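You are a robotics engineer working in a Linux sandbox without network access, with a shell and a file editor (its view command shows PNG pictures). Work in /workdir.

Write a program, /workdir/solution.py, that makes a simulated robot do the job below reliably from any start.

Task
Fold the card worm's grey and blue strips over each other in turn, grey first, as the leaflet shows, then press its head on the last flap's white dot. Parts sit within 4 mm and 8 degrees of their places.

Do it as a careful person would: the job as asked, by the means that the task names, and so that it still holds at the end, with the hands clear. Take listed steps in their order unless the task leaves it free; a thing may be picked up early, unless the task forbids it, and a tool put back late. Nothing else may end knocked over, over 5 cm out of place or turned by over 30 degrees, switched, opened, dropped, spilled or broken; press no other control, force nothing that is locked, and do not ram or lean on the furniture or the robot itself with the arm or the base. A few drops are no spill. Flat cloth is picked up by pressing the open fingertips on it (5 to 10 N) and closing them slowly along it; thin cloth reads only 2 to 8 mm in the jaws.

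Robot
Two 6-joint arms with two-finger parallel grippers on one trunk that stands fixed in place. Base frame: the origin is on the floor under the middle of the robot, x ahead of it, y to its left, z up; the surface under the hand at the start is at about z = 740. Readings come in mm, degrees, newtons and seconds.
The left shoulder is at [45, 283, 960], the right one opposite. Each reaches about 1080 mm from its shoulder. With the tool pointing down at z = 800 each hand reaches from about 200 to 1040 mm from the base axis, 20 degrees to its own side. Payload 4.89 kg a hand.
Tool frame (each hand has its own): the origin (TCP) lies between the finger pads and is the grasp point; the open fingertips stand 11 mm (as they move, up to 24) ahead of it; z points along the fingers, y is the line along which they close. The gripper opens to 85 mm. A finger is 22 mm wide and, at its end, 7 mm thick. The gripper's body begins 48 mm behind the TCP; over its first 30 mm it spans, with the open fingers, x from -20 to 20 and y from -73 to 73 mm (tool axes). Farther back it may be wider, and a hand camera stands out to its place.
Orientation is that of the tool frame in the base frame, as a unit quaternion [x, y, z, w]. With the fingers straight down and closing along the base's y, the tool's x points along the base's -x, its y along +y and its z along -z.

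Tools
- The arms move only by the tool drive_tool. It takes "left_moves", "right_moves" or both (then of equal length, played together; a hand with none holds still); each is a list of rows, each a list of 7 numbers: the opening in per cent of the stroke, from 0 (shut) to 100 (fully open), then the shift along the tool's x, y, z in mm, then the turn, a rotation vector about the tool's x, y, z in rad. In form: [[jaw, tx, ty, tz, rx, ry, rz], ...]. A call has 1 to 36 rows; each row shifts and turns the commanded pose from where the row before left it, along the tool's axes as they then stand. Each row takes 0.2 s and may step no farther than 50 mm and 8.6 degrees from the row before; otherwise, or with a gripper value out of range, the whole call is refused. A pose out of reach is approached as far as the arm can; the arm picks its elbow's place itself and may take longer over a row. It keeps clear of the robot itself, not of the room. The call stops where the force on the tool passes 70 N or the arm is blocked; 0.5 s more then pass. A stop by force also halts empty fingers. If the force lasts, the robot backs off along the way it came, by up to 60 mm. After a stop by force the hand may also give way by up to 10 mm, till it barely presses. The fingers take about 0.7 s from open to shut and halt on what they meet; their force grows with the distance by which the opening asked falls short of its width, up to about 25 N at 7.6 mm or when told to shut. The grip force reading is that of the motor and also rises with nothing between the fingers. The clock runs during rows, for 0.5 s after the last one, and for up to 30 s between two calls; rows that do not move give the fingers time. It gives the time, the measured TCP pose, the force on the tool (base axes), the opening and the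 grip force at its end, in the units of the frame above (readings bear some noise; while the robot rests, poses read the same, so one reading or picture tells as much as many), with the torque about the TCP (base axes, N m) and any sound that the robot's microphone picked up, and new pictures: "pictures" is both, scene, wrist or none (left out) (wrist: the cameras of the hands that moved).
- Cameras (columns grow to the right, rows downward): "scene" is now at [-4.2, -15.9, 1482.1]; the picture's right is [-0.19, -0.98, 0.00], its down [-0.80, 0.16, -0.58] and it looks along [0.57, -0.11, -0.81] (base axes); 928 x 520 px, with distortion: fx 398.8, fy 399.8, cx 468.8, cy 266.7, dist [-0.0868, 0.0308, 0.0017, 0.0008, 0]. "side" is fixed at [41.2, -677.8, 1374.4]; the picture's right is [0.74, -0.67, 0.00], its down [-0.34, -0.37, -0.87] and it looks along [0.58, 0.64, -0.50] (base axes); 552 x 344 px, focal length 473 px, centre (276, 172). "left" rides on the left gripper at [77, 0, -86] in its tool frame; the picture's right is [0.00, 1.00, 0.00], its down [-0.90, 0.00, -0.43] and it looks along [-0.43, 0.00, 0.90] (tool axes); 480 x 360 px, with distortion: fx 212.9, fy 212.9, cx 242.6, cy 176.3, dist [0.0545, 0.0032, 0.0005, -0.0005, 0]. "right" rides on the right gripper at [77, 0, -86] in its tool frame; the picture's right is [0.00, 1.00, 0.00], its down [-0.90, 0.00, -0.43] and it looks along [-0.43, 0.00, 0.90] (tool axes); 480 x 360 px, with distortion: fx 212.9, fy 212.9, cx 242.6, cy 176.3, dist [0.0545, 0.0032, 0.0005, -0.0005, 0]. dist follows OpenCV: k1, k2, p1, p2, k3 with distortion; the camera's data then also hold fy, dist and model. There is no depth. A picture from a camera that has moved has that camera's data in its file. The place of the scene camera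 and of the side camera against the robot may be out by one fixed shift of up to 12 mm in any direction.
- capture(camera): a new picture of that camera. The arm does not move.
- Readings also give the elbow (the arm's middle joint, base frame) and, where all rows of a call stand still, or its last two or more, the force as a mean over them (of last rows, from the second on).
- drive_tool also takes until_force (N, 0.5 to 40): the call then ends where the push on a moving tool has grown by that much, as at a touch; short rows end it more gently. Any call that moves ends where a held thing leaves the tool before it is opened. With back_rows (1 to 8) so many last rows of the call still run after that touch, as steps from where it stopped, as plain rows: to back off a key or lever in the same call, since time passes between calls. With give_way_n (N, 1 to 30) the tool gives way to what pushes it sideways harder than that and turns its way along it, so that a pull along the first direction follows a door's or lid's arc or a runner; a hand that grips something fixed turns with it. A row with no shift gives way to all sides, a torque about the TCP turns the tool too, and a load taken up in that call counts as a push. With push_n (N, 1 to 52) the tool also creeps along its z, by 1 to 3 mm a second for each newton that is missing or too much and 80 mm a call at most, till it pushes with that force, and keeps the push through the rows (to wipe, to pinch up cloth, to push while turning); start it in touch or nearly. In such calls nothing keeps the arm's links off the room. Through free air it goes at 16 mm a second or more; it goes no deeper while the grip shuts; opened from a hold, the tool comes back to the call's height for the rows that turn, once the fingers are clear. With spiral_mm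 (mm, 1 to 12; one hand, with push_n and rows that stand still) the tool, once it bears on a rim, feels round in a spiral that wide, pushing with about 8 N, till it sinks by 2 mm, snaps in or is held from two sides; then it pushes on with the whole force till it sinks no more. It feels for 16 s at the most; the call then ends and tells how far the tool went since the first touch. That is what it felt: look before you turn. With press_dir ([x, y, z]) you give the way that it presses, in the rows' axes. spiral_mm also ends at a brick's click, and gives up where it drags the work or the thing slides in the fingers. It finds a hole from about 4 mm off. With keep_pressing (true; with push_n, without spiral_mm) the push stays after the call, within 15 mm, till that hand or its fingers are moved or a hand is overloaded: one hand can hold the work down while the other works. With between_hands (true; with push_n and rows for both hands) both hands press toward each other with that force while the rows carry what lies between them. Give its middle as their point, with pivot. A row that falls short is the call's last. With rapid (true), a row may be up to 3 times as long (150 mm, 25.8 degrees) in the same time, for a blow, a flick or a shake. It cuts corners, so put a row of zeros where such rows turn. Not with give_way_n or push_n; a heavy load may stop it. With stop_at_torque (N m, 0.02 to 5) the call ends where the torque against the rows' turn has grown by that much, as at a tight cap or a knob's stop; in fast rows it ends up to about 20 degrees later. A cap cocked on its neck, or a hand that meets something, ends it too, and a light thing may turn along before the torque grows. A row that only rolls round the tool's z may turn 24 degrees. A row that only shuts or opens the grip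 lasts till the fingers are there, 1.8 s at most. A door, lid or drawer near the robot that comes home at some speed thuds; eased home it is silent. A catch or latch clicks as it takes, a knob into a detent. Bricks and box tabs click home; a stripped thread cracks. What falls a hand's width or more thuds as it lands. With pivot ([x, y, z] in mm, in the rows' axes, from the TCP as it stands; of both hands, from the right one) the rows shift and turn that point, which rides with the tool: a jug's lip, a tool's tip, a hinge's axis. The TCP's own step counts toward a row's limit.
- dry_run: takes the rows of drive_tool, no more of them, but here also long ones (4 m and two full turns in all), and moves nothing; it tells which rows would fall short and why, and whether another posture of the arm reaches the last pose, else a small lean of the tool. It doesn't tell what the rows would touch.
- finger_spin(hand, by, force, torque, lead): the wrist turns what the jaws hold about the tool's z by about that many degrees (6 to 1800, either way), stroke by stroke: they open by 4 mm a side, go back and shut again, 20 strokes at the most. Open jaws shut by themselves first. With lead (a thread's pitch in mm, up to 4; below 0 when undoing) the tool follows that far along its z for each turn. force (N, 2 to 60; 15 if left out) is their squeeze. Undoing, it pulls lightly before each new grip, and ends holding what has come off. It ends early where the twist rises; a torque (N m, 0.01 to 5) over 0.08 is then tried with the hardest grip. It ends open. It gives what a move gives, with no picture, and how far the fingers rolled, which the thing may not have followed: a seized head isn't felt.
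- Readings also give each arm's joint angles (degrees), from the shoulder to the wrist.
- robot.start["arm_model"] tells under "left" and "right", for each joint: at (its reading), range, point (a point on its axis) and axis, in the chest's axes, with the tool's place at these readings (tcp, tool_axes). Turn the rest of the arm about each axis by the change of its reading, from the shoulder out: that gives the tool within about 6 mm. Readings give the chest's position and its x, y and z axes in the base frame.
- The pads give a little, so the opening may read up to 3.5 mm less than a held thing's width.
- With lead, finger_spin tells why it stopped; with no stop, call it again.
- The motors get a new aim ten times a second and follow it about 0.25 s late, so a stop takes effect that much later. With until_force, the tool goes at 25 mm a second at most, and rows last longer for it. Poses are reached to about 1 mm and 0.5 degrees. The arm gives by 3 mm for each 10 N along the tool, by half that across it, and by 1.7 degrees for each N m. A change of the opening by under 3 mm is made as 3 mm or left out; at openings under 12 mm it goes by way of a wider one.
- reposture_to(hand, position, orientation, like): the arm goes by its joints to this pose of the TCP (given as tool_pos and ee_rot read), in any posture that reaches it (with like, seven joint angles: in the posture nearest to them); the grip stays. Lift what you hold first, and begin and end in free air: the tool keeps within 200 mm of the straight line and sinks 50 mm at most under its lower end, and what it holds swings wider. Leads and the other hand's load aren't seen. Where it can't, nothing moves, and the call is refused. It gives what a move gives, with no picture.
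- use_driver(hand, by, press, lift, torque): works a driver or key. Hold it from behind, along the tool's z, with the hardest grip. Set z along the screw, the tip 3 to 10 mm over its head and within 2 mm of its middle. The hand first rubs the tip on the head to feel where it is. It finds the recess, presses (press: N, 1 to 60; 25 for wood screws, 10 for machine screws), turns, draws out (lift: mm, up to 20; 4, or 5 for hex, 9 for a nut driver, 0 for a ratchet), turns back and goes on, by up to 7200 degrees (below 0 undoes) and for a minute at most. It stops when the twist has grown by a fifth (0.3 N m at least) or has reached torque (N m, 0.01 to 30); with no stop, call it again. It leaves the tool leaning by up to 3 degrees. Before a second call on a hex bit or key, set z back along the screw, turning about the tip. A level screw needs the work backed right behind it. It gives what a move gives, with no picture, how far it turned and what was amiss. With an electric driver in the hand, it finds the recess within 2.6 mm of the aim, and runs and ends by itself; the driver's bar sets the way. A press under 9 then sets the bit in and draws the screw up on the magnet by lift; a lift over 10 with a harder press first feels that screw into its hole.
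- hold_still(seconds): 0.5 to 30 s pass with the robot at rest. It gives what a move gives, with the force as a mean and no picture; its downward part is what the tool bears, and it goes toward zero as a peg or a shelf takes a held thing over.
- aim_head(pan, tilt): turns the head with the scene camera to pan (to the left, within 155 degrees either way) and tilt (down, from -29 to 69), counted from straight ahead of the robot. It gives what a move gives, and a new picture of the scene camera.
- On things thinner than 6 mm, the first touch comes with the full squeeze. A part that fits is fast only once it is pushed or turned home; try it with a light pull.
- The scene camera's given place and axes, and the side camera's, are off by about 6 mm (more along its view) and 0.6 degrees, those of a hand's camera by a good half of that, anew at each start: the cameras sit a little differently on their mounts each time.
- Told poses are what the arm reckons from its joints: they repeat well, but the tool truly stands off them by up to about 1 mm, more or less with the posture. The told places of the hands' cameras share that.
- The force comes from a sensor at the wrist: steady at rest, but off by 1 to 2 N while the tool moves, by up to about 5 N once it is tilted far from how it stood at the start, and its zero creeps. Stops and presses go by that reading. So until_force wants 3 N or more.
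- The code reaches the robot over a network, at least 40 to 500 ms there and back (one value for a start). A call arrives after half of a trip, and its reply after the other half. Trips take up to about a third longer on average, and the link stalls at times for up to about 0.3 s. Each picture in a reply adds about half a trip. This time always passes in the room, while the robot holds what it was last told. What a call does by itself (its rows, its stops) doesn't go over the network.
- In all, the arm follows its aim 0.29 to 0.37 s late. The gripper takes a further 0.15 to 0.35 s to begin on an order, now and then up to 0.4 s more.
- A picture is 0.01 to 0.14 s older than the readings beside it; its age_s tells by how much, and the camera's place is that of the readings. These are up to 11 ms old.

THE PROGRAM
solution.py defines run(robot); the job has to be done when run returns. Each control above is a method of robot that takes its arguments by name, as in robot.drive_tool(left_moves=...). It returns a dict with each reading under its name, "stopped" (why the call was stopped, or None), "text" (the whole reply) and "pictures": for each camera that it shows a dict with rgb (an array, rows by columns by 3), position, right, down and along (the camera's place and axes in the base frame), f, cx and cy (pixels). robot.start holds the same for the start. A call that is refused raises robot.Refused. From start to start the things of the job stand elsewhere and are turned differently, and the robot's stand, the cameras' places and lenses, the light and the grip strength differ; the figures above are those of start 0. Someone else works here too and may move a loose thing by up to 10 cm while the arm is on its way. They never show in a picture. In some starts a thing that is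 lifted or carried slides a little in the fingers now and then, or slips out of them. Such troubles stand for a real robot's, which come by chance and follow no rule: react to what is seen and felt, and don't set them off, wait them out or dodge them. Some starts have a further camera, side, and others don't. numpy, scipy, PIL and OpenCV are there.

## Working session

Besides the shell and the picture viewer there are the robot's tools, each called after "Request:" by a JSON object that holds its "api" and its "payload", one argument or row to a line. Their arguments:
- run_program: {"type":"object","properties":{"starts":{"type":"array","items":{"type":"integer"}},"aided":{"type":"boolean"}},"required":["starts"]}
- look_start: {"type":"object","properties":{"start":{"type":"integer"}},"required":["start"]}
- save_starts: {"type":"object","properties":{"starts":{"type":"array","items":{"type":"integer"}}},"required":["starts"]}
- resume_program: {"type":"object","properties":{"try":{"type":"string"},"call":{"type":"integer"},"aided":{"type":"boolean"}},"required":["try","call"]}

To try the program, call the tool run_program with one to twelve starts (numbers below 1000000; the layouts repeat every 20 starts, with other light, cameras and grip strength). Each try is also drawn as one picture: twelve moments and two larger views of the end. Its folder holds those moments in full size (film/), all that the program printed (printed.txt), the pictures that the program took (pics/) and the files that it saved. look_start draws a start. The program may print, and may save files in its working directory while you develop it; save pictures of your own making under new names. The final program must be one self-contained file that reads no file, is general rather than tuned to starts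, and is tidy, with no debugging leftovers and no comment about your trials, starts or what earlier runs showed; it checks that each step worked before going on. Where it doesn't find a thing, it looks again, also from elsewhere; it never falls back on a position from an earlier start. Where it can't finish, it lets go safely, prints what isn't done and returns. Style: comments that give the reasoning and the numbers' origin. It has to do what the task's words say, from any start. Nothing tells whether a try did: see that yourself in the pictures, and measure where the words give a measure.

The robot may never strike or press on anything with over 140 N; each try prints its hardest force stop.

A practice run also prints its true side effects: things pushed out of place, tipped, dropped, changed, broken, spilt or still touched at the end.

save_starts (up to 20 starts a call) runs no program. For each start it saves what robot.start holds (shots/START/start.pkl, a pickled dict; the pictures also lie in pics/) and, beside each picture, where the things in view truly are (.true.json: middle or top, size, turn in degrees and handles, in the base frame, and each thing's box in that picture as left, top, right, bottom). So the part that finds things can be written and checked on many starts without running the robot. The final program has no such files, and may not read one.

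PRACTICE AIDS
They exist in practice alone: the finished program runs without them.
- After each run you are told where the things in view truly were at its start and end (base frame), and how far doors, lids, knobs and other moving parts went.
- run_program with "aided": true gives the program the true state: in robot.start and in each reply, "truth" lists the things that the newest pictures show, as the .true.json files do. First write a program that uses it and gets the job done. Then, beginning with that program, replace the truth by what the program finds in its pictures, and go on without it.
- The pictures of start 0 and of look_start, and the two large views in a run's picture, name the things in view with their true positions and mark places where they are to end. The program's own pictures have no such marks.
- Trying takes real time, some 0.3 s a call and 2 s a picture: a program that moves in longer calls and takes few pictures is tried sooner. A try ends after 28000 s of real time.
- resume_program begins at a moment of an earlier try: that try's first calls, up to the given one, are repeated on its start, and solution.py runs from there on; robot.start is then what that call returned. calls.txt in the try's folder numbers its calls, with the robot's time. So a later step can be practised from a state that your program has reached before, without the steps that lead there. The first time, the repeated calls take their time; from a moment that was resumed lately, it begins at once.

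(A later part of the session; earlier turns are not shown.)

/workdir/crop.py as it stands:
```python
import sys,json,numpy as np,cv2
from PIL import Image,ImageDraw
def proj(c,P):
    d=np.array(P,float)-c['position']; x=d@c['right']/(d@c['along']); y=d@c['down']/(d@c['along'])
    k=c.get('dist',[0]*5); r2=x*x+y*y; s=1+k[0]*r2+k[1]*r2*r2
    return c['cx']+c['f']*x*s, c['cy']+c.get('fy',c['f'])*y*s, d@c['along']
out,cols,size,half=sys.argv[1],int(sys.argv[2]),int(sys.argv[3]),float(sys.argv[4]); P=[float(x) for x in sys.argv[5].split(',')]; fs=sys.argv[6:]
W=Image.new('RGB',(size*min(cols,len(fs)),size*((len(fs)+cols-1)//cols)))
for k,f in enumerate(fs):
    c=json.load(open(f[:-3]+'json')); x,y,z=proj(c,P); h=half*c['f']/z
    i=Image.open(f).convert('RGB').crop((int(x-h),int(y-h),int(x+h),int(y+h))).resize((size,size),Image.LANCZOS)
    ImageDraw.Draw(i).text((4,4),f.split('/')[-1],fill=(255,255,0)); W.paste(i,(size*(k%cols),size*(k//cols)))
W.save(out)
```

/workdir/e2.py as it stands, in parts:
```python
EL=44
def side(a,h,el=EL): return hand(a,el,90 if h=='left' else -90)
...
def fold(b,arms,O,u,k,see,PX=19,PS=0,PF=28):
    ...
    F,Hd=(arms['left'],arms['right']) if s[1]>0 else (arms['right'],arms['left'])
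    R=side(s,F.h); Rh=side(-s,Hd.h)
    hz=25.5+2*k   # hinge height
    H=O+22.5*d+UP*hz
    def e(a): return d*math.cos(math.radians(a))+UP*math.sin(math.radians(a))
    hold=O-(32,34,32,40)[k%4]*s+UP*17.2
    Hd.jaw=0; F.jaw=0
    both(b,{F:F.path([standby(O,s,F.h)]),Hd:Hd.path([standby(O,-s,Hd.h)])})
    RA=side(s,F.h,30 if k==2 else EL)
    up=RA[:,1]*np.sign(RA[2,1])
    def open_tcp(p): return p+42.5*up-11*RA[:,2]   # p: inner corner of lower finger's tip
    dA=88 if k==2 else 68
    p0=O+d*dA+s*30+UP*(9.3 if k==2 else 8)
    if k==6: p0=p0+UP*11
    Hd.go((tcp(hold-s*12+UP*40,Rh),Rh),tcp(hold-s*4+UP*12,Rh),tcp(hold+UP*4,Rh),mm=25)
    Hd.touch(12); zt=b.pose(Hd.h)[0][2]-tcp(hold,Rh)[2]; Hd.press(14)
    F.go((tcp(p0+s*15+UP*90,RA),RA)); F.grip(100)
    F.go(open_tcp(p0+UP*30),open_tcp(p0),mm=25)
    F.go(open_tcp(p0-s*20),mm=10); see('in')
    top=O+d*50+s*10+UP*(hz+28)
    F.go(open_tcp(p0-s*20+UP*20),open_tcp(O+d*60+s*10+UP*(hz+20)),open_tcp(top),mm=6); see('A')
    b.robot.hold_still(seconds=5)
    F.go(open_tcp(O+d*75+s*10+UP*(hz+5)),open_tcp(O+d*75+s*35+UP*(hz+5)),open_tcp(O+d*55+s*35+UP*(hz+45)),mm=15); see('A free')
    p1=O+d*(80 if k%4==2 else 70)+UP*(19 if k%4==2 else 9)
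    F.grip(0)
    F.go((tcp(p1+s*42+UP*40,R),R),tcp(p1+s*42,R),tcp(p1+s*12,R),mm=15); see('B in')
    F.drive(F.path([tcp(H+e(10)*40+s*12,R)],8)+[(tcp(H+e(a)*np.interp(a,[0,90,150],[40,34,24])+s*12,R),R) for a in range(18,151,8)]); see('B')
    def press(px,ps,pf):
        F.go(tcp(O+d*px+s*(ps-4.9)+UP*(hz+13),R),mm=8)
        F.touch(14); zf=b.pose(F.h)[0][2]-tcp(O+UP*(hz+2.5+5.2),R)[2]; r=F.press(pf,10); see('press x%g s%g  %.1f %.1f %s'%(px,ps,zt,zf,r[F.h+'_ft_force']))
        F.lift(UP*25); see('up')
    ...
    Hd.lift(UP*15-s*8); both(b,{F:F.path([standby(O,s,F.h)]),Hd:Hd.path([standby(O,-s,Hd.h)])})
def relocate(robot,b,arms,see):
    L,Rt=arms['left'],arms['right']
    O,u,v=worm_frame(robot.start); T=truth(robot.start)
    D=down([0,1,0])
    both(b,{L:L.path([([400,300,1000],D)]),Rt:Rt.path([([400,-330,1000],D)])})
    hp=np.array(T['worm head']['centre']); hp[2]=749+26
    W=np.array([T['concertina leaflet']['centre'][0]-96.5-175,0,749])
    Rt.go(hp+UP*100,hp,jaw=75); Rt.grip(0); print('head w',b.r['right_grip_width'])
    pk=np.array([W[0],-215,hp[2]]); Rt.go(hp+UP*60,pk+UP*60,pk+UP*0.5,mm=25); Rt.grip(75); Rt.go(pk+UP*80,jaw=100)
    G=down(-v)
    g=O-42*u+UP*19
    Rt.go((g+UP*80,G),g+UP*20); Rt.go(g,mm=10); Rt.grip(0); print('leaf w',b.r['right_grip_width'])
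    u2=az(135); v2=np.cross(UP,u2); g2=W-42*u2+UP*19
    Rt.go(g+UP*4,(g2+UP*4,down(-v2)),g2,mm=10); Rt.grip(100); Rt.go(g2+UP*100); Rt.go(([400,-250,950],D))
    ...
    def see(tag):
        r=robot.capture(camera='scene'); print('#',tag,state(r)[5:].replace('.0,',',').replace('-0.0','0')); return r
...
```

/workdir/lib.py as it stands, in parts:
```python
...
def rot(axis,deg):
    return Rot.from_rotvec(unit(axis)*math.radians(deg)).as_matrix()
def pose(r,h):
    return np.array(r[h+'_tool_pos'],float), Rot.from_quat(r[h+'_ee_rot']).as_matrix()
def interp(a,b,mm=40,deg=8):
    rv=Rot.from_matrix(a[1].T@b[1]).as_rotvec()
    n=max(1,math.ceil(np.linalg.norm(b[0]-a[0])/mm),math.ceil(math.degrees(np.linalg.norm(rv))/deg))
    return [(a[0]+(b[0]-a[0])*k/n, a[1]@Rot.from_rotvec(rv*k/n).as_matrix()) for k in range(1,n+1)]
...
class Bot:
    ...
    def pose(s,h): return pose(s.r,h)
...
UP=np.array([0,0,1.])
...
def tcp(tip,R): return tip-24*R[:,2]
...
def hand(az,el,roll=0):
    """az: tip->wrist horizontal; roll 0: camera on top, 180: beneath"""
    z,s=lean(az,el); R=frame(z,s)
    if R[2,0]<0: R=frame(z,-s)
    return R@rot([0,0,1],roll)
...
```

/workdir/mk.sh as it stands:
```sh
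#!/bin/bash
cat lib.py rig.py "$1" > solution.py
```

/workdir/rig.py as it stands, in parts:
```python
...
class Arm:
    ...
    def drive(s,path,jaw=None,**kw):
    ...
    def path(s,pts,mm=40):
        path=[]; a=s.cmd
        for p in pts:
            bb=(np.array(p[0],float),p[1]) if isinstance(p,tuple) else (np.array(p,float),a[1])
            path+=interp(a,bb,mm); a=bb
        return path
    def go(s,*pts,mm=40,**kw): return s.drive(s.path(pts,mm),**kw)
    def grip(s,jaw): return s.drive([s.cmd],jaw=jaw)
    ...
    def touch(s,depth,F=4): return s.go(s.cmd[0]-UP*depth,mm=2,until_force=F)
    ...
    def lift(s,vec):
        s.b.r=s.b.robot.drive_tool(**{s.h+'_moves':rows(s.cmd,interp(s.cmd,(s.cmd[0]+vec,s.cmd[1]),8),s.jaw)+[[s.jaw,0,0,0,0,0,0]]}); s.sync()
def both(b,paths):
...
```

```bash
cd /workdir && head -80 runs/013_start9/printed.txt; sed -n 60,110p runs/013_start9/calls.txt | cut -c1-150
```

```text
head w 40.0
leaf w 72.8
# moved [408, -10, 762.0] -45.0 0 | -2.1 -0.6 -0.8 -0.1 0 0 0
FOLD 1
# in [408, -10, 762.0] -45.0 0 | -2.1 -0.6 -0.8 -0.1 0 0 0
# A [409, -10, 762.0] -45.0 0 | 67.9 -0.6 0.1 -0.1 0.2 0 0
# A free [409, -10, 762.0] -45.0 0 | 28.9 -0.6 -0.2 -0.1 0.2 0 0
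# B in [409, -10, 762.0] -45.0 0 | 28.9 -0.6 -0.2 -0.1 0.2 0 0
# B [409, -10, 762.0] -45.0 0 | 163.7 -0.6 1.7 -0.1 0.5 0 0
# press x19 s12  -1.7 -2.3 [-1.7, -5.7, 28.1] [409, -10, 762.0] -45.0 0 | 181.3 -0.6 1.6 -0.1 0.5 0 0
# up [409, -10, 762.0] -45.0 0 | 184.0 -0.6 2.0 -0.1 0.7 0 0.0
# free [409, -10, 762.0] -45.0 0 | 184.0 -0.6 2.0 -0.1 0.7 0 0.0
# end [409, -10, 762.0] -45.0 0 | 184.0 -0.6 2.0 -0.1 0.7 0 0.0
    first grey [ 0. -1. 25.] pivot [23. -1. 26.] 184.0
    first blue [ 0. 45. 25.] pivot [ 0. 22. 27.] -0.6
    second grey [-44.  -0.  21.] pivot [-22.  -0.  26.] 2.0
    second blue [ 0. 90. 24.] pivot [ 0. 67. 22.] -0.1
    third grey [-90.  -0.  16.] pivot [-67.  -0.  17.] 0.7
    third blue [  0. 148.  23.] pivot [  0. 112.  26.] -0.0
    last grey [-143.   -0.   10.] pivot [-112.   -0.   16.] 0.0
FOLD 2
# in [409, -10, 762.0] -45.0 0 | 184.0 -0.6 2.0 -0.1 0.7 0 0.0
# A [409, -10, 762.0] -45.0 0 | 184.0 70.7 2.0 -1.4 0.7 0.0 0.0
# A free [409, -10, 762.0] -45.0 0 | 184.0 35.5 2.0 -1.2 0.7 0.0 0.0
# B in [409, -10, 762.0] -45.0 0 | 184.0 35.5 2.0 -1.2 0.7 0.0 0.0
# B [409, -10, 762.0] -45.0 0 | 184.0 164.3 2.0 0.4 0.7 0.0 0.0
# press x19 s12  -1.8 -2.5 [-6.3, -0.1, 26.6] [409, -10, 762.0] -45.0 0 | 184.0 180.9 2.0 0.6 0.7 0.0 0.0
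# up [409, -10, 762.0] -45.0 0 | 184.0 179.2 2.0 0.7 0.7 0.0 0.0
# free [409, -10, 762.0] -45.0 0 | 184.0 179.2 2.0 0.7 0.7 0.0 0.0
# end [409, -9, 762.0] -45.0 0 | 184.0 179.1 2.0 0.7 0.7 0.0 0.0
    first grey [ 0.  1. 25.] pivot [23.  1. 26.] 184.0
    first blue [ 0.  1. 29.] pivot [ 0. 23. 27.] 179.1
    second grey [-45.   1.  21.] pivot [-22.   1.  26.] 2.0
    second blue [  0. -45.  29.] pivot [  0. -22.  31.] 0.7
    third grey [-90.  -0.  16.] pivot [-67.  -0.  17.] 0.7
    third blue [  -1. -102.   30.] pivot [  0. -67.  28.] 0.0
    last grey [-144.    1.   10.] pivot [-112.   -0.   16.] 0.0
FOLD 3
STOP left stopped in row 4 (left hand): the arm was blocked; the commanded pose is now the measured one
# in [409, -10, 762.0] -45.0 0 | 184.0 178.5 2.0 0.7 0.7 0.0 0.0
# A [391, -1, 762.0] -45.0 0 | 178.6 166.7 -41.5 0.7 0.4 0.0 0
# A free [392, -1, 762.0] -46.0 0 | 179.8 167.0 -17.6 0.7 0.4 0.0 0
# B in [392, -1, 762.0] -46.0 0 | 179.8 167.0 -17.6 0.7 0.4 0.0 0
# B [388, 2, 762.0] -44.0 0 | 184.0 180.1 -126.6 0.7 -0.7 0.0 0
# press x19 s12  -1.9 -9.2 [-5.7, 0.7, 28.4] [390, 2, 762.0] -45.0 0 | 179.2 177.3 -57.8 0.7 -0.2 0.0 0
# up [389, 2, 762.0] -45.0 0 | 179.1 175.1 -73.9 0.7 0.2 0.0 0
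# free [389, 2, 762.0] -45.0 0 | 179.1 175.1 -58.1 0.7 0.2 0.0 0
# end [389, 2, 762.0] -45.0 0 | 179.1 175.1 -58.1 0.7 0.2 0.0 0
    first grey [-1. -0. 27.] pivot [22. -0. 26.] 179.1
    first blue [ 0.  1. 31.] pivot [ 0. 22. 27.] 175.1
    second grey [-36.  -0.  48.] pivot [-22.  -0.  29.] -58.1
    second blue [  0. -45.  34.] pivot [  0. -22.  35.] 0.7
    third grey [-59.  -0.  86.] pivot [-49.  -0.  66.] 0.2
    third blue [  -1. -102.   38.] pivot [  0. -67.  34.] 0.0
    last grey [-87.  -0. 133.] pivot [-68.  -0. 107.] -0.0
FOLD 4
off left 2.6 [21.8, 39.0, 0.0, 143.2, 225.3, 73.7, 73.1] [-1.9, 2.3, 3.6] []
# in [389, 13, 762.0] -29.0 0 | 184.0 181.0 10.1 30.0 -14.1 -27.1 -1.0
# A [389, 13, 762.0] -28.0 0 | 184.0 179.0 10.1 13.6 -14.1 -10.9 -1.0
# A free [389, 13, 762.0] -28.0 0 | 184.0 179.0 10.1 13.6 -14.1 -10.9 -1.0
# B in [389, 13, 762.0] -28.0 0 | 184.0 180.9 10.2 30.0 -14.1 -27.0 -1.0
# B [389, 13, 762.0] -28.0 0 | 184.0 179.0 10.1 14.0 -14.1 -11.2 -1.0
# press x19 s12  3.7 -6.8 [0.0, 0.2, 27.8] [389, 13, 762.0] -28.0 0 | 184.0 181.0 10.2 14.0 -14.1 -11.2 -1.0
# up [389, 13, 762.0] -28.0 0 | 184.0 179.0 10.1 14.0 -14.1 -11.2 -1.0
# free [389, 13, 762.0] -28.0 0 | 184.0 179.0 10.2 14.0 -14.1 -11.2 -1.0
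# end [389, 13, 762.0] -28.0 0 | 184.0 178.9 1.7 14.0 -0.5 -11.2 -1.0
    first grey [ 0. -0. 25.] pivot [23. -0. 26.] 184.0
    first blue [ 0. -0. 29.] pivot [ 0. 23. 27.] 178.9
    second grey [-44.   0.  21.] pivot [-23.   0.  26.] 1.7
    second blue [ -0. -44.  25.] pivot [ -0. -23.  32.] 14.0
    third grey [-90.   1.  17.] pivot [-67.   0.  17.] -0.5
    third blue [  -1. -100.   19.] pivot [ -1. -65.  18.] -11.2
    last grey [-144.    1.   13.] pivot [-112.    0.   17.] -1.0
FOLD 5
# in [389, 12, 762.0] -28.0 0 | 184.0 181.1 1.7 30.0 -0.5 -27.8 -0.9
# A [389, 12, 762.0] -28.0 0 | 184.0 181.1 1.7 30.0 -0.5 -27.7 -0.9
# A free [388, 11, 762.0] -28.0 0 | 184.0 181.1 1.6 30.0 -0.5 -27.7 -0.9
# B in [388, 11, 762.0] -28.0 0 | 184.0 181.1 1.6 30.0 -0.5 -27.8 -0.9
# B [388, 10, 762.0] -28.0 0 | 184.0 181.1 1.5 30.0 -0.5 -27.7 -0.9
# press x19 s12  6.2 -7.8 [-2.1, -0.8, 26.6] [388, 10, 762.0] -28.0 0 | 184.0 181.0 1.5 30.0 -0.5 -27.4 -0.9
60 104.3 s drive_tool
61 104.4 s capture
62 109.3 s drive_tool
63 109.3 s capture
64 110.6 s drive_tool
65 112.4 s drive_tool
66 115.0 s drive_tool
67 115.1 s capture
68 116.8 s drive_tool
69 116.8 s capture
70 118.1 s drive_tool
71 118.2 s capture
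72 119.6 s drive_tool
73 120.9 s drive_tool
74 120.9 s capture
75 124.1 s drive_tool
76 126.0 s drive_tool
77 127.6 s drive_tool
78 129.9 s drive_tool
79 131.5 s drive_tool
80 133.2 s drive_tool
81 134.8 s drive_tool
82 135.8 s drive_tool
83 135.9 s capture
84 139.2 s drive_tool
85 139.2 s capture
86 144.8 s hold_still
87 147.1 s drive_tool
88 147.1 s capture
89 149.0 s drive_tool
90 151.6 s drive_tool
91 151.7 s capture
92 156.6 s drive_tool
93 156.6 s capture
94 157.9 s drive_tool
95 159.9 s drive_tool
96 162.6 s drive_tool
97 162.6 s capture
98 164.3 s drive_tool
99 164.3 s capture
100 165.4 s drive_tool
101 165.5 s capture
102 166.9 s drive_tool
103 168.3 s drive_tool
104 168.4 s capture
105 171.5 s drive_tool
106 173.3 s drive_tool
107 174.4 s drive_tool
108 176.7 s drive_tool
109 177.7 s drive_tool
110 179.4 s drive_tool
```

View /workdir/runs/013_start9/film.png

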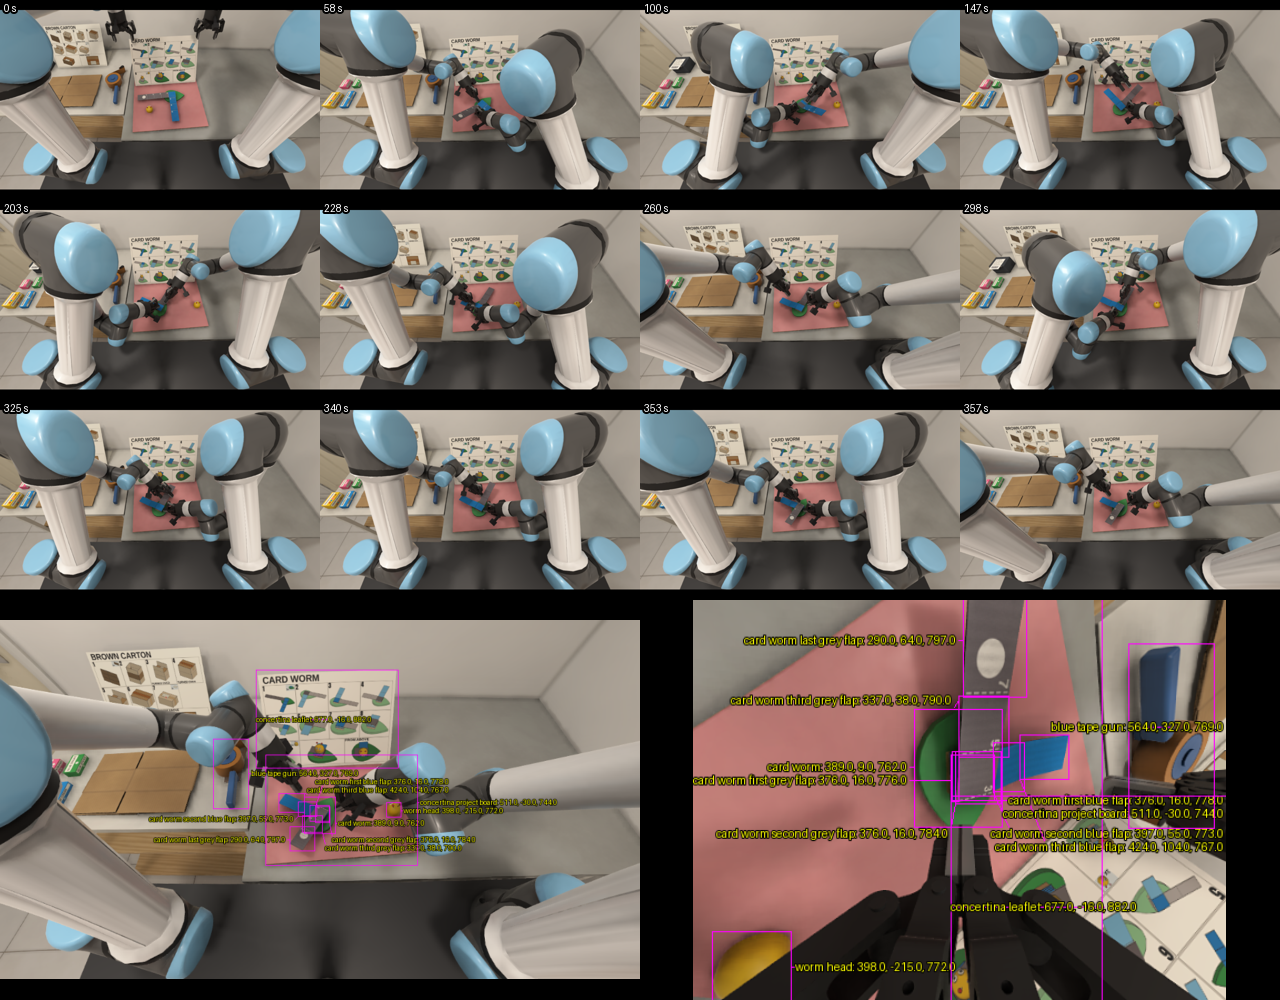

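```bash
cd /workdir && python crop.py /tmp/c.png 3 480 260 450,30,780 runs/013_start9/pics/{074,083,085,088,091,093}_scene.png
```

```text
Traceback (most recent call last):
  File "/workdir/crop.py", line 10, in <module>
    c=json.load(open(f[:-3]+'json')); x,y,z=proj(c,P); h=half*c['f']/z
                ~~~~^^^^^^^^^^^^^^^
FileNotFoundError: [Errno 2] No such file or directory: 'runs/013_start9/pics/083_scene.json'
```

View /tmp/c.png

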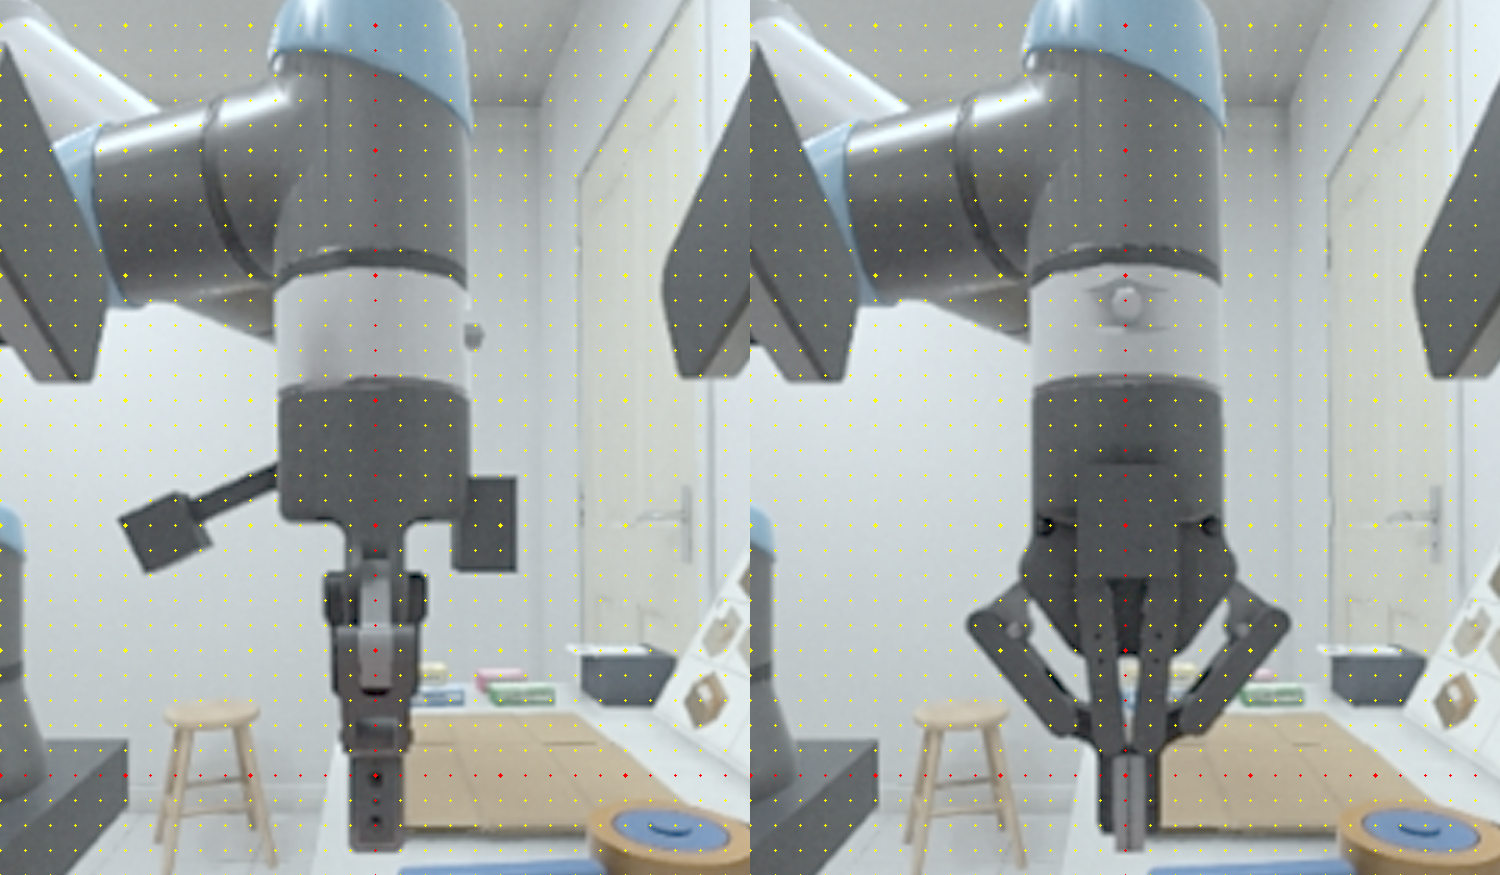

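```bash
cd /workdir && ls runs/013_start9/pics | grep png | tr '\n' ' '; fs=$(ls runs/013_start9/pics/*_scene.png | sed -n '20,25p'); echo $fs; python crop.py /tmp/c.png 3 480 260 450,30,780 $fs
```

```text
000_left.png 000_right.png 000_scene.png 000_side.png 018_scene.png 029_scene.png 031_scene.png 035_scene.png 038_scene.png 040_scene.png 045_scene.png 047_scene.png 049_scene.png 052_scene.png 063_scene.png 065_scene.png 069_scene.png 072_scene.png 074_scene.png 078_scene.png 080_scene.png 082_scene.png 085_scene.png 096_scene.png 098_scene.png 102_scene.png 105_scene.png 107_scene.png 111_scene.png 113_scene.png 115_scene.png 118_scene.png 128_scene.png 130_scene.png 133_scene.png 136_scene.png 138_scene.png 142_scene.png 144_scene.png 146_scene.png 149_scene.png 159_scene.png 161_scene.png 164_scene.png 167_scene.png 169_scene.png 173_scene.png 175_scene.png 177_scene.png 180_scene.png 190_scene.png 192_scene.png 195_scene.png 198_scene.png 200_scene.png 204_scene.png 206_scene.png 208_scene.png 211_scene.png 220_scene.png 222_scene.png 225_scene.png 228_scene.png 230_scene.png 234_scene.png 236_scene.png 238_scene.png 241_scene.png runs/013_start9/pics/085_scene.png runs/013_start9/pics/096_scene.png runs/013_start9/pics/098_scene.png runs/013_start9/pics/102_scene.png runs/013_start9/pics/105_scene.png runs/013_start9/pics/107_scene.png
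```

View /tmp/c.png

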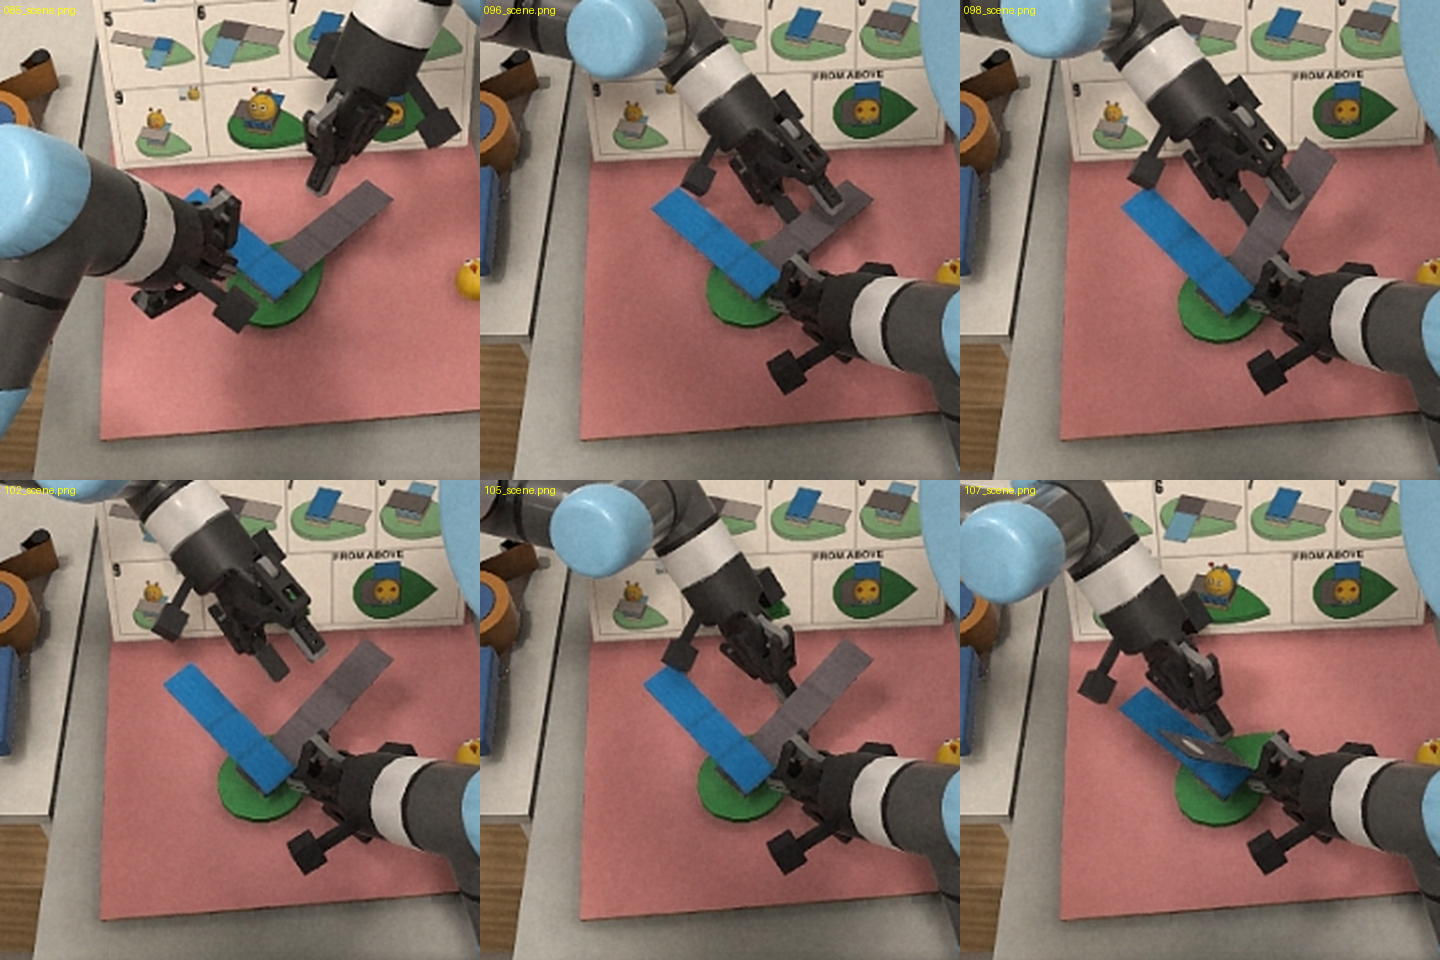

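```bash
cd /workdir && python - <<'EOF'
s=open('/workdir/e2.py').read()
s=s.replace("RA=side(s,F.h,30 if k==2 else EL)","RA=side(rot(UP,20)@s,F.h,33) if k==2 else R")
s=s.replace("""    relocate(robot,b,arms,see)
    r=see('moved')
    for k in range(7):""","""    if K0==0: relocate(robot,b,arms,see)
    r=see('moved')
    for k in range(K0,K1):""")
s=s.replace("b.robot.hold_still(seconds=5)","b.robot.hold_still(seconds=5); see('A held')")
s=s.replace("open_tcp(O+d*75+s*35+UP*(hz+5)),open_tcp(O+d*55+s*35+UP*(hz+45)),mm=15); see('A free')","mm=15); see('A low'); F.go(open_tcp(O+d*75+s*38+UP*(hz+5)),open_tcp(O+d*55+s*38+UP*(hz+45)),mm=15); see('A free')")
s=s.replace("F.go(open_tcp(O+d*75+s*10+UP*(hz+5)),mm=15)","F.go(open_tcp(O+d*75+s*10+UP*(hz+5)),mm=15)")
s="K0,K1=2,4\n"+s
open('/workdir/e2.py','w').write(s)
EOF
./mk.sh e2.py && python -c "import solution"; grep -n "A low" e2.py
```

```text
29:    F.go(open_tcp(O+d*75+s*10+UP*(hz+5)),mm=15); see('A low'); F.go(open_tcp(O+d*75+s*38+UP*(hz+5)),open_tcp(O+d*55+s*38+UP*(hz+45)),mm=15); see('A free')
```

Request:
{"api": "resume_program", "payload": {
  "try": "runs/013_start9",
  "call": 74,
  "aided": true
}}

```text
start 9: the program ran to its end; ended at 216 s after 67 calls; force stops 0; side effects: none; picture: runs/014_start9/film.png
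truly, at the start (base frame, mm): card worm middle [469.0, -77.0, 762.0], turned -86.0 degrees; worm head middle [371.0, 79.0, 772.0], turned 98.0 degrees; concertina leaflet middle [669.0, -19.0, 882.0], turned -86.0 degrees; blue tape gun middle [564.0, 327.0, 769.0], turned 5.0 degrees; card worm last grey flap middle [455.0, 126.0, 766.0], turned to -0.0 degrees (shut -180.0, open 0.0); card worm third grey flap middle [459.0, 72.0, 769.0], turned to -0.0 degrees (shut 180.0, open 0.0); card worm second grey flap middle [462.0, 27.0, 771.0], turned to -0.6 degrees (shut -180.0, open 0.0); card worm first grey flap middle [465.0, -18.0, 773.0], turned to -2.1 degrees (shut 180.0, open 0.0); concertina project board middle [511.0, -29.0, 744.0], turned -86.0 degrees; card worm first blue flap middle [423.0, -66.0, 774.0], turned to -0.5 degrees (shut 180.0, open 0.0); card worm second blue flap middle [378.0, -69.0, 773.0], turned to -0.0 degrees (shut -180.0, open 0.0)
truly, at the end (base frame, mm): card worm middle [396.0, 11.0, 762.0], turned -18.0 degrees; worm head middle [398.0, -215.0, 772.0], turned 98.0 degrees; card worm second blue flap middle [394.0, 51.0, 807.0], turned to -0.2 degrees (shut -180.0, open 0.0); card worm second grey flap middle [425.0, 1.0, 770.0], turned to 2.3 degrees (shut -180.0, open 0.0); card worm third grey flap middle [467.0, -13.0, 765.0], turned to -0.4 degrees (shut 180.0, open 0.0); card worm first blue flap middle [381.0, 13.0, 787.0], turned to 154.6 degrees (shut 180.0, open 0.0); card worm third blue flap middle [410.0, 101.0, 831.0], turned to 0.0 degrees (shut 180.0, open 0.0); card worm first grey flap middle [382.0, 16.0, 774.0], turned to 184.0 degrees (shut 180.0, open 0.0); card worm last grey flap middle [519.0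, -30.0, 760.0], turned to -1.0 degrees (shut -180.0, open 0.0); concertina project board middle [511.0, -29.0, 744.0], turned -86.0 degrees; concertina leaflet middle [669.0, -19.0, 882.0], turned -86.0 degrees; blue tape gun middle [564.0, 327.0, 769.0], turned 5.0 degrees
truly, parts that move: card worm last grey flap turns from -180 (shut) to 0 (open) degrees: -0 at the start, -1 to 3.9 on the way, -1 at the end; card worm third grey flap turns from 180 (shut) to 0 (open) degrees: -0 at the start, -14.1 to 12.3 on the way, -0.4 at the end; card worm second grey flap turns from -180 (shut) to 0 (open) degrees: -0.6 at the start, -111.1 to 10.1 on the way, 2.3 at the end; card worm first grey flap turns from 180 (shut) to 0 (open) degrees: -2.1 at the start, -2.1 to 184 on the way, 184 at the end; card worm first blue flap turns from 180 (shut) to 0 (open) degrees: -0.5 at the start, -0.6 to 180.9 on the way, 154.6 at the end; card worm second blue flap turns from -180 (shut) to 0 (open) degrees: -0 at the start, -1.8 to 1.7 on the way, -0.2 at the end; brown carton right bottom flap turns from 90 (shut) to 0 (open) degrees: -0 at the start, -0 to -0 on the way, -0 at the end; card worm third blue flap turns from 180 (shut) to 0 (open) degrees: -0 at the start, -0 to -0 on the way, 0 at the end
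# moved [409, -9, 762.0] -45.0 0 | 184.0 179.1 2.0 0.7 0.7 0.0 0.0
FOLD 3
# in [409, -9, 762.0] -45.0 0 | 183.7 178.6 2.0 0.7 0.7 0.0 0.0
# A [409, -8, 762.0] -44.0 0 | 178.3 161.3 -71.8 1.1 12.3 0.0 3.9
# A held [408, -8, 762.0] -44.0 0 | 178.3 161.3 -71.8 1.1 12.3 0.0 3.9
# A low [409, -8, 762.0] -44.0 0 | 178.3 161.3 -35.0 1.1 1.2 0.0 1.4
# A free [409, -8, 762.0] -44.0 0 | 178.3 161.3 -35.0 1.1 1.2 0.0 1.4
# B in [409, -8, 762.0] -44.0 0 | 178.3 161.4 -35.0 1.1 1.2 0.0 1.4
# B [396, 11, 762.0] -19.0 0 | 184.0 169.8 -111.1 1.1 -0.3 0.0 0.8
# press x19 s12  -1.9 -9.5 [-7.1, 0.5, 26.4] [396, 11, 762.0] -19.0 0 | 178.8 170.2 -80.0 1.1 -2.1 0.0 0.4
# up [396, 11, 762.0] -19.0 0 | 178.8 170.1 -81.5 1.1 -2.1 0.0 0.4
# free [396, 11, 762.0] -19.0 0 | 178.8 170.1 -52.2 1.1 -1.0 0.0 0.3
# end [395, 10, 762.0] -19.0 0 | 178.8 170.1 -52.0 1.1 -1.0 0.0 0.3
    first grey [-1. -0. 27.] pivot [22.  0. 26.] 178.8
    first blue [-0.  1. 33.] pivot [-0. 22. 27.] 170.1
    second grey [-38.  -1.  47.] pivot [-23.  -1.  30.] -52.0
    second blue [  0. -43.  40.] pivot [  0. -21.  38.] 1.1
    third grey [-64.  -1.  83.] pivot [-53.  -0.  63.] -1.0
    third blue [  -0. -101.   49.] pivot [ -0. -67.  41.] 0.0
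    last grey [-97.  -1. 127.] pivot [-76.  -1. 102.] 0.3
FOLD 4
# in [396, 10, 762.0] -18.0 0 | 184.0 170.1 10.1 1.1 -14.1 0.0 -1.0
# A [396, 10, 762.0] -18.0 0 | 184.0 145.3 10.1 0.3 -14.1 0.0 -1.0
# A held [396, 11, 762.0] -18.0 0 | 184.0 145.4 10.1 0.3 -14.1 0.0 -1.0
# A low [396, 11, 762.0] -18.0 0 | 184.0 157.5 10.1 0.3 -14.1 0.0 -1.0
# A free [396, 11, 762.0] -18.0 0 | 184.0 157.6 10.1 0.3 -14.1 0.0 -1.0
# B in [396, 11, 762.0] -18.0 0 | 184.0 157.6 10.1 0.3 -14.1 0.0 -1.0
# B [396, 11, 762.0] -18.0 0 | 184.0 112.9 10.1 0.1 -14.1 0.0 -1.0
# press x19 s12  4.6 -1.7 [-3.6, 1.7, 27.1] [396, 11, 762.0] -18.0 0 | 184.0 136.8 10.1 1.7 -14.1 0.0 -1.0
# up [396, 11, 762.0] -18.0 0 | 184.0 126.0 10.1 -0.2 -14.1 0.0 -1.0
# free [396, 11, 762.0] -18.0 0 | 184.0 154.2 10.1 -0.2 -14.1 0.0 -1.0
# end [396, 11, 762.0] -18.0 0 | 184.0 154.6 2.3 -0.2 -0.4 0.0 -1.0
    first grey [ 0. -0. 25.] pivot [22. -1. 26.] 184.0
    first blue [ 0.  3. 38.] pivot [ 0. 23. 27.] 154.6
    second grey [-45.   1.  21.] pivot [-23.   0.  26.] 2.3
    second blue [ -0. -37.  58.] pivot [  0. -16.  50.] -0.2
    third grey [-90.   1.  16.] pivot [-67.  -0.  17.] -0.4
    third blue [ -0. -90.  82.] pivot [ -1. -59.  66.] 0.0
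    last grey [-144.    1.   11.] pivot [-113.    1.   16.] -1.0
```

```bash
cd /workdir && fs=$(ls runs/014_start9/pics/*_scene.png | sed -n '3,10p'); echo $fs; python crop.py /tmp/c.png 4 400 190 430,20,790 $fs
```

```text
runs/014_start9/pics/105_scene.png runs/014_start9/pics/107_scene.png runs/014_start9/pics/109_scene.png runs/014_start9/pics/111_scene.png runs/014_start9/pics/113_scene.png runs/014_start9/pics/116_scene.png runs/014_start9/pics/118_scene.png runs/014_start9/pics/122_scene.png
```

View /tmp/c.png

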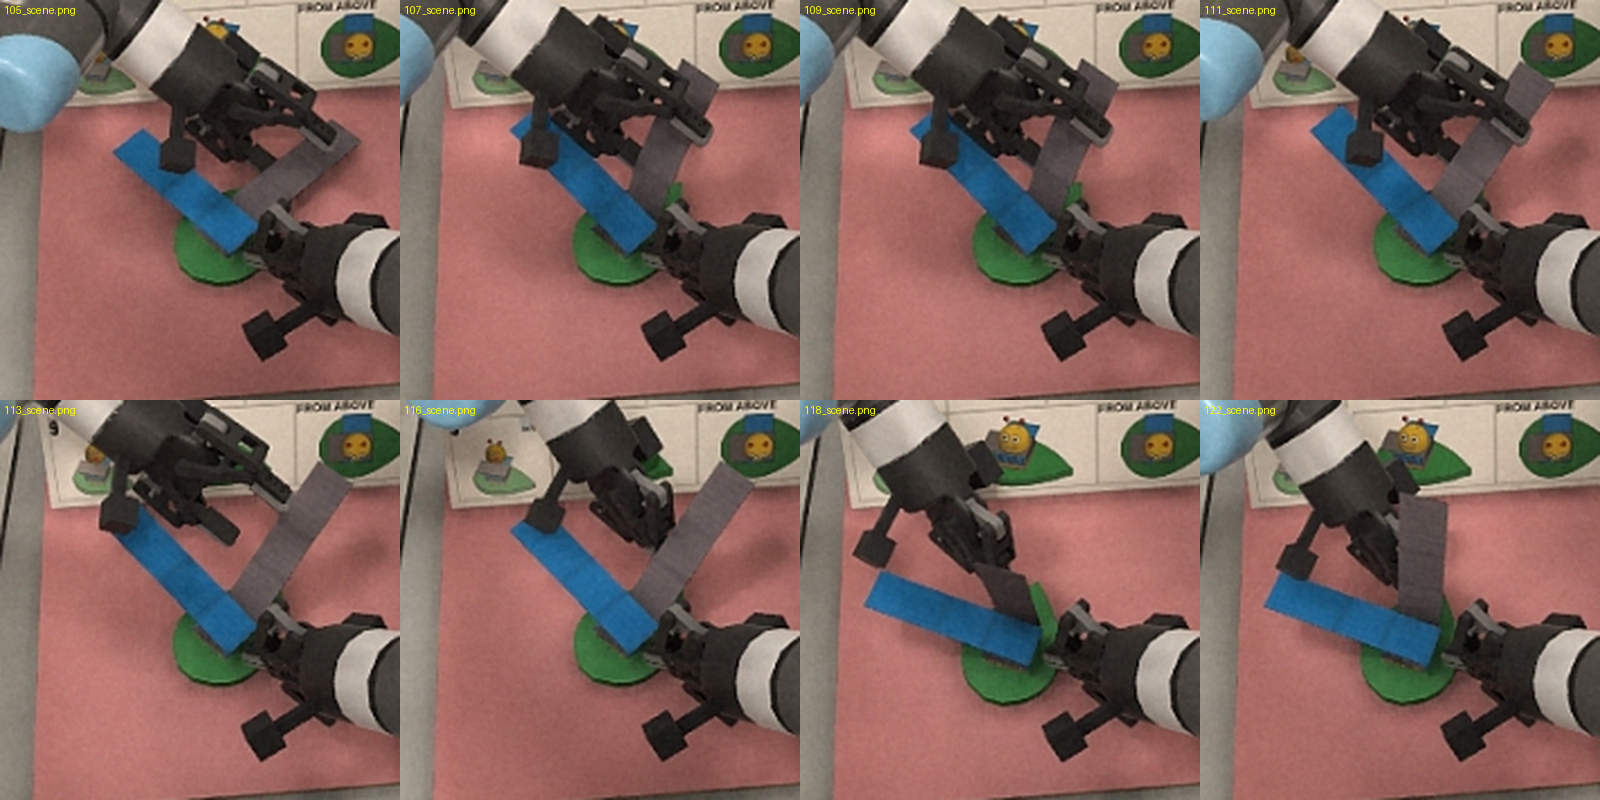

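```bash
cd /workdir
cat > e3.py <<'EOF'
K0,K1=2,5
EL=44
def side(a,h,el=EL): return hand(a,el,90 if h=='left' else -90)
def standby(O,a,h): R=side(a,h,60); return (tcp(O+a*60+UP*110,R),R)
def fold(b,arms,O,u,k,see,PX=19,PS=0,PF=28):
    d=rot(UP,90*k)@u; s=np.cross(UP,d)
    F,Hd=(arms['left'],arms['right']) if s[1]>0 else (arms['right'],arms['left'])
    R=side(s,F.h); Rh=side(-s,Hd.h)
    def P(x,y,z): return O+d*x+s*y+UP*z
    hz=(26,27,27,31,32,35,37)[k]   # hinge height
    Hd.jaw=0; F.jaw=0
    both(b,{F:F.path([standby(O,s,F.h)]),Hd:Hd.path([standby(O,-s,Hd.h)])})
    RA=side(rot(UP,20)@s,F.h,33) if k==2 else R
    def op(p,R=RA): return (p+42.5*R[:,1]*np.sign(R[2,1])-11*R[:,2],R)   # p: inner corner of lower finger's tip
    def tipz(a): return (b.pose(a.h)[0]+24*b.pose(a.h)[1][:,2])[2]-O[2]-5.0
    dA=88 if k==2 else 68
    zA=(8,8,9.3,12,12,15,19)[k]
    Hd.go((tcp(P(-10,-20,hz+45),Rh),Rh),tcp(P(-10,-10,hz+16),Rh),mm=25)
    Hd.touch(20); zt=tipz(Hd); Hd.press(14); see('held %.1f %.1f'%(zt,tipz(Hd)))
    F.go((tcp(P(dA,45,zA+90),RA),RA)); F.grip(100)
    F.go(op(P(dA,30,zA+30)),op(P(dA,30,zA)),mm=25)
    F.go(op(P(dA,10,zA)),mm=10); see('in')
    F.go(op(P(dA,10,zA+20)),op(P(60,10,hz+18),R),op(P(50,10,hz+26),R),mm=6); see('A')
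    b.robot.hold_still(seconds=5)
    F.go(op(P(75,10,hz+5),R),op(P(75,38,hz+5),R),op(P(55,38,hz+45),R),mm=15); see('A free')
    x1,z1=(80,19) if k%4==2 else (70,hz-17)
    F.grip(0)
    F.go(tcp(P(x1,42,z1+40),R),tcp(P(x1,42,z1),R),tcp(P(x1,12,z1),R),mm=15); see('B in')
    def arc(a): r=np.interp(a,[0,90,150],[40,34,24]); return (tcp(P(22.5+r*math.cos(math.radians(a)),12,hz+r*math.sin(math.radians(a))),R),R)
    F.drive(F.path([arc(10)],8)+[arc(a) for a in range(18,99,8)]); see('B')
    Hd.lift(UP*8); 
    lat=(32,34,32,40)[k%4]
    Hd.go(tcp(P(-5,-lat,hz+12),Rh),tcp(P(0,-lat,21),Rh),mm=15); see('let go')
    Hd.touch(12); zl=tipz(Hd); Hd.press(14)
    F.drive([arc(a) for a in range(106,151,8)]); see('C')
    def press(px,ps,pf):
        F.go(tcp(P(px,ps-4.9,hz+13),R),mm=8)
        F.touch(14); zf=tipz(F); r=F.press(pf,10); see('press x%g s%g  %.1f %.1f %.1f %s'%(px,ps,zl,zf,tipz(F),r[F.h+'_ft_force']))
        F.lift(UP*25); see('up')
    press(PX,12,PF)
    F.go(tcp(P(30,45,hz+35),R))
    Hd.lift(UP*15-s*8); both(b,{F:F.path([standby(O,s,F.h)]),Hd:Hd.path([standby(O,-s,Hd.h)])})
EOF
sed -n '/^def relocate/,$p' e2.py >> e3.py; ./mk.sh e3.py && python -c "import solution"
```

```text
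(no output)
```

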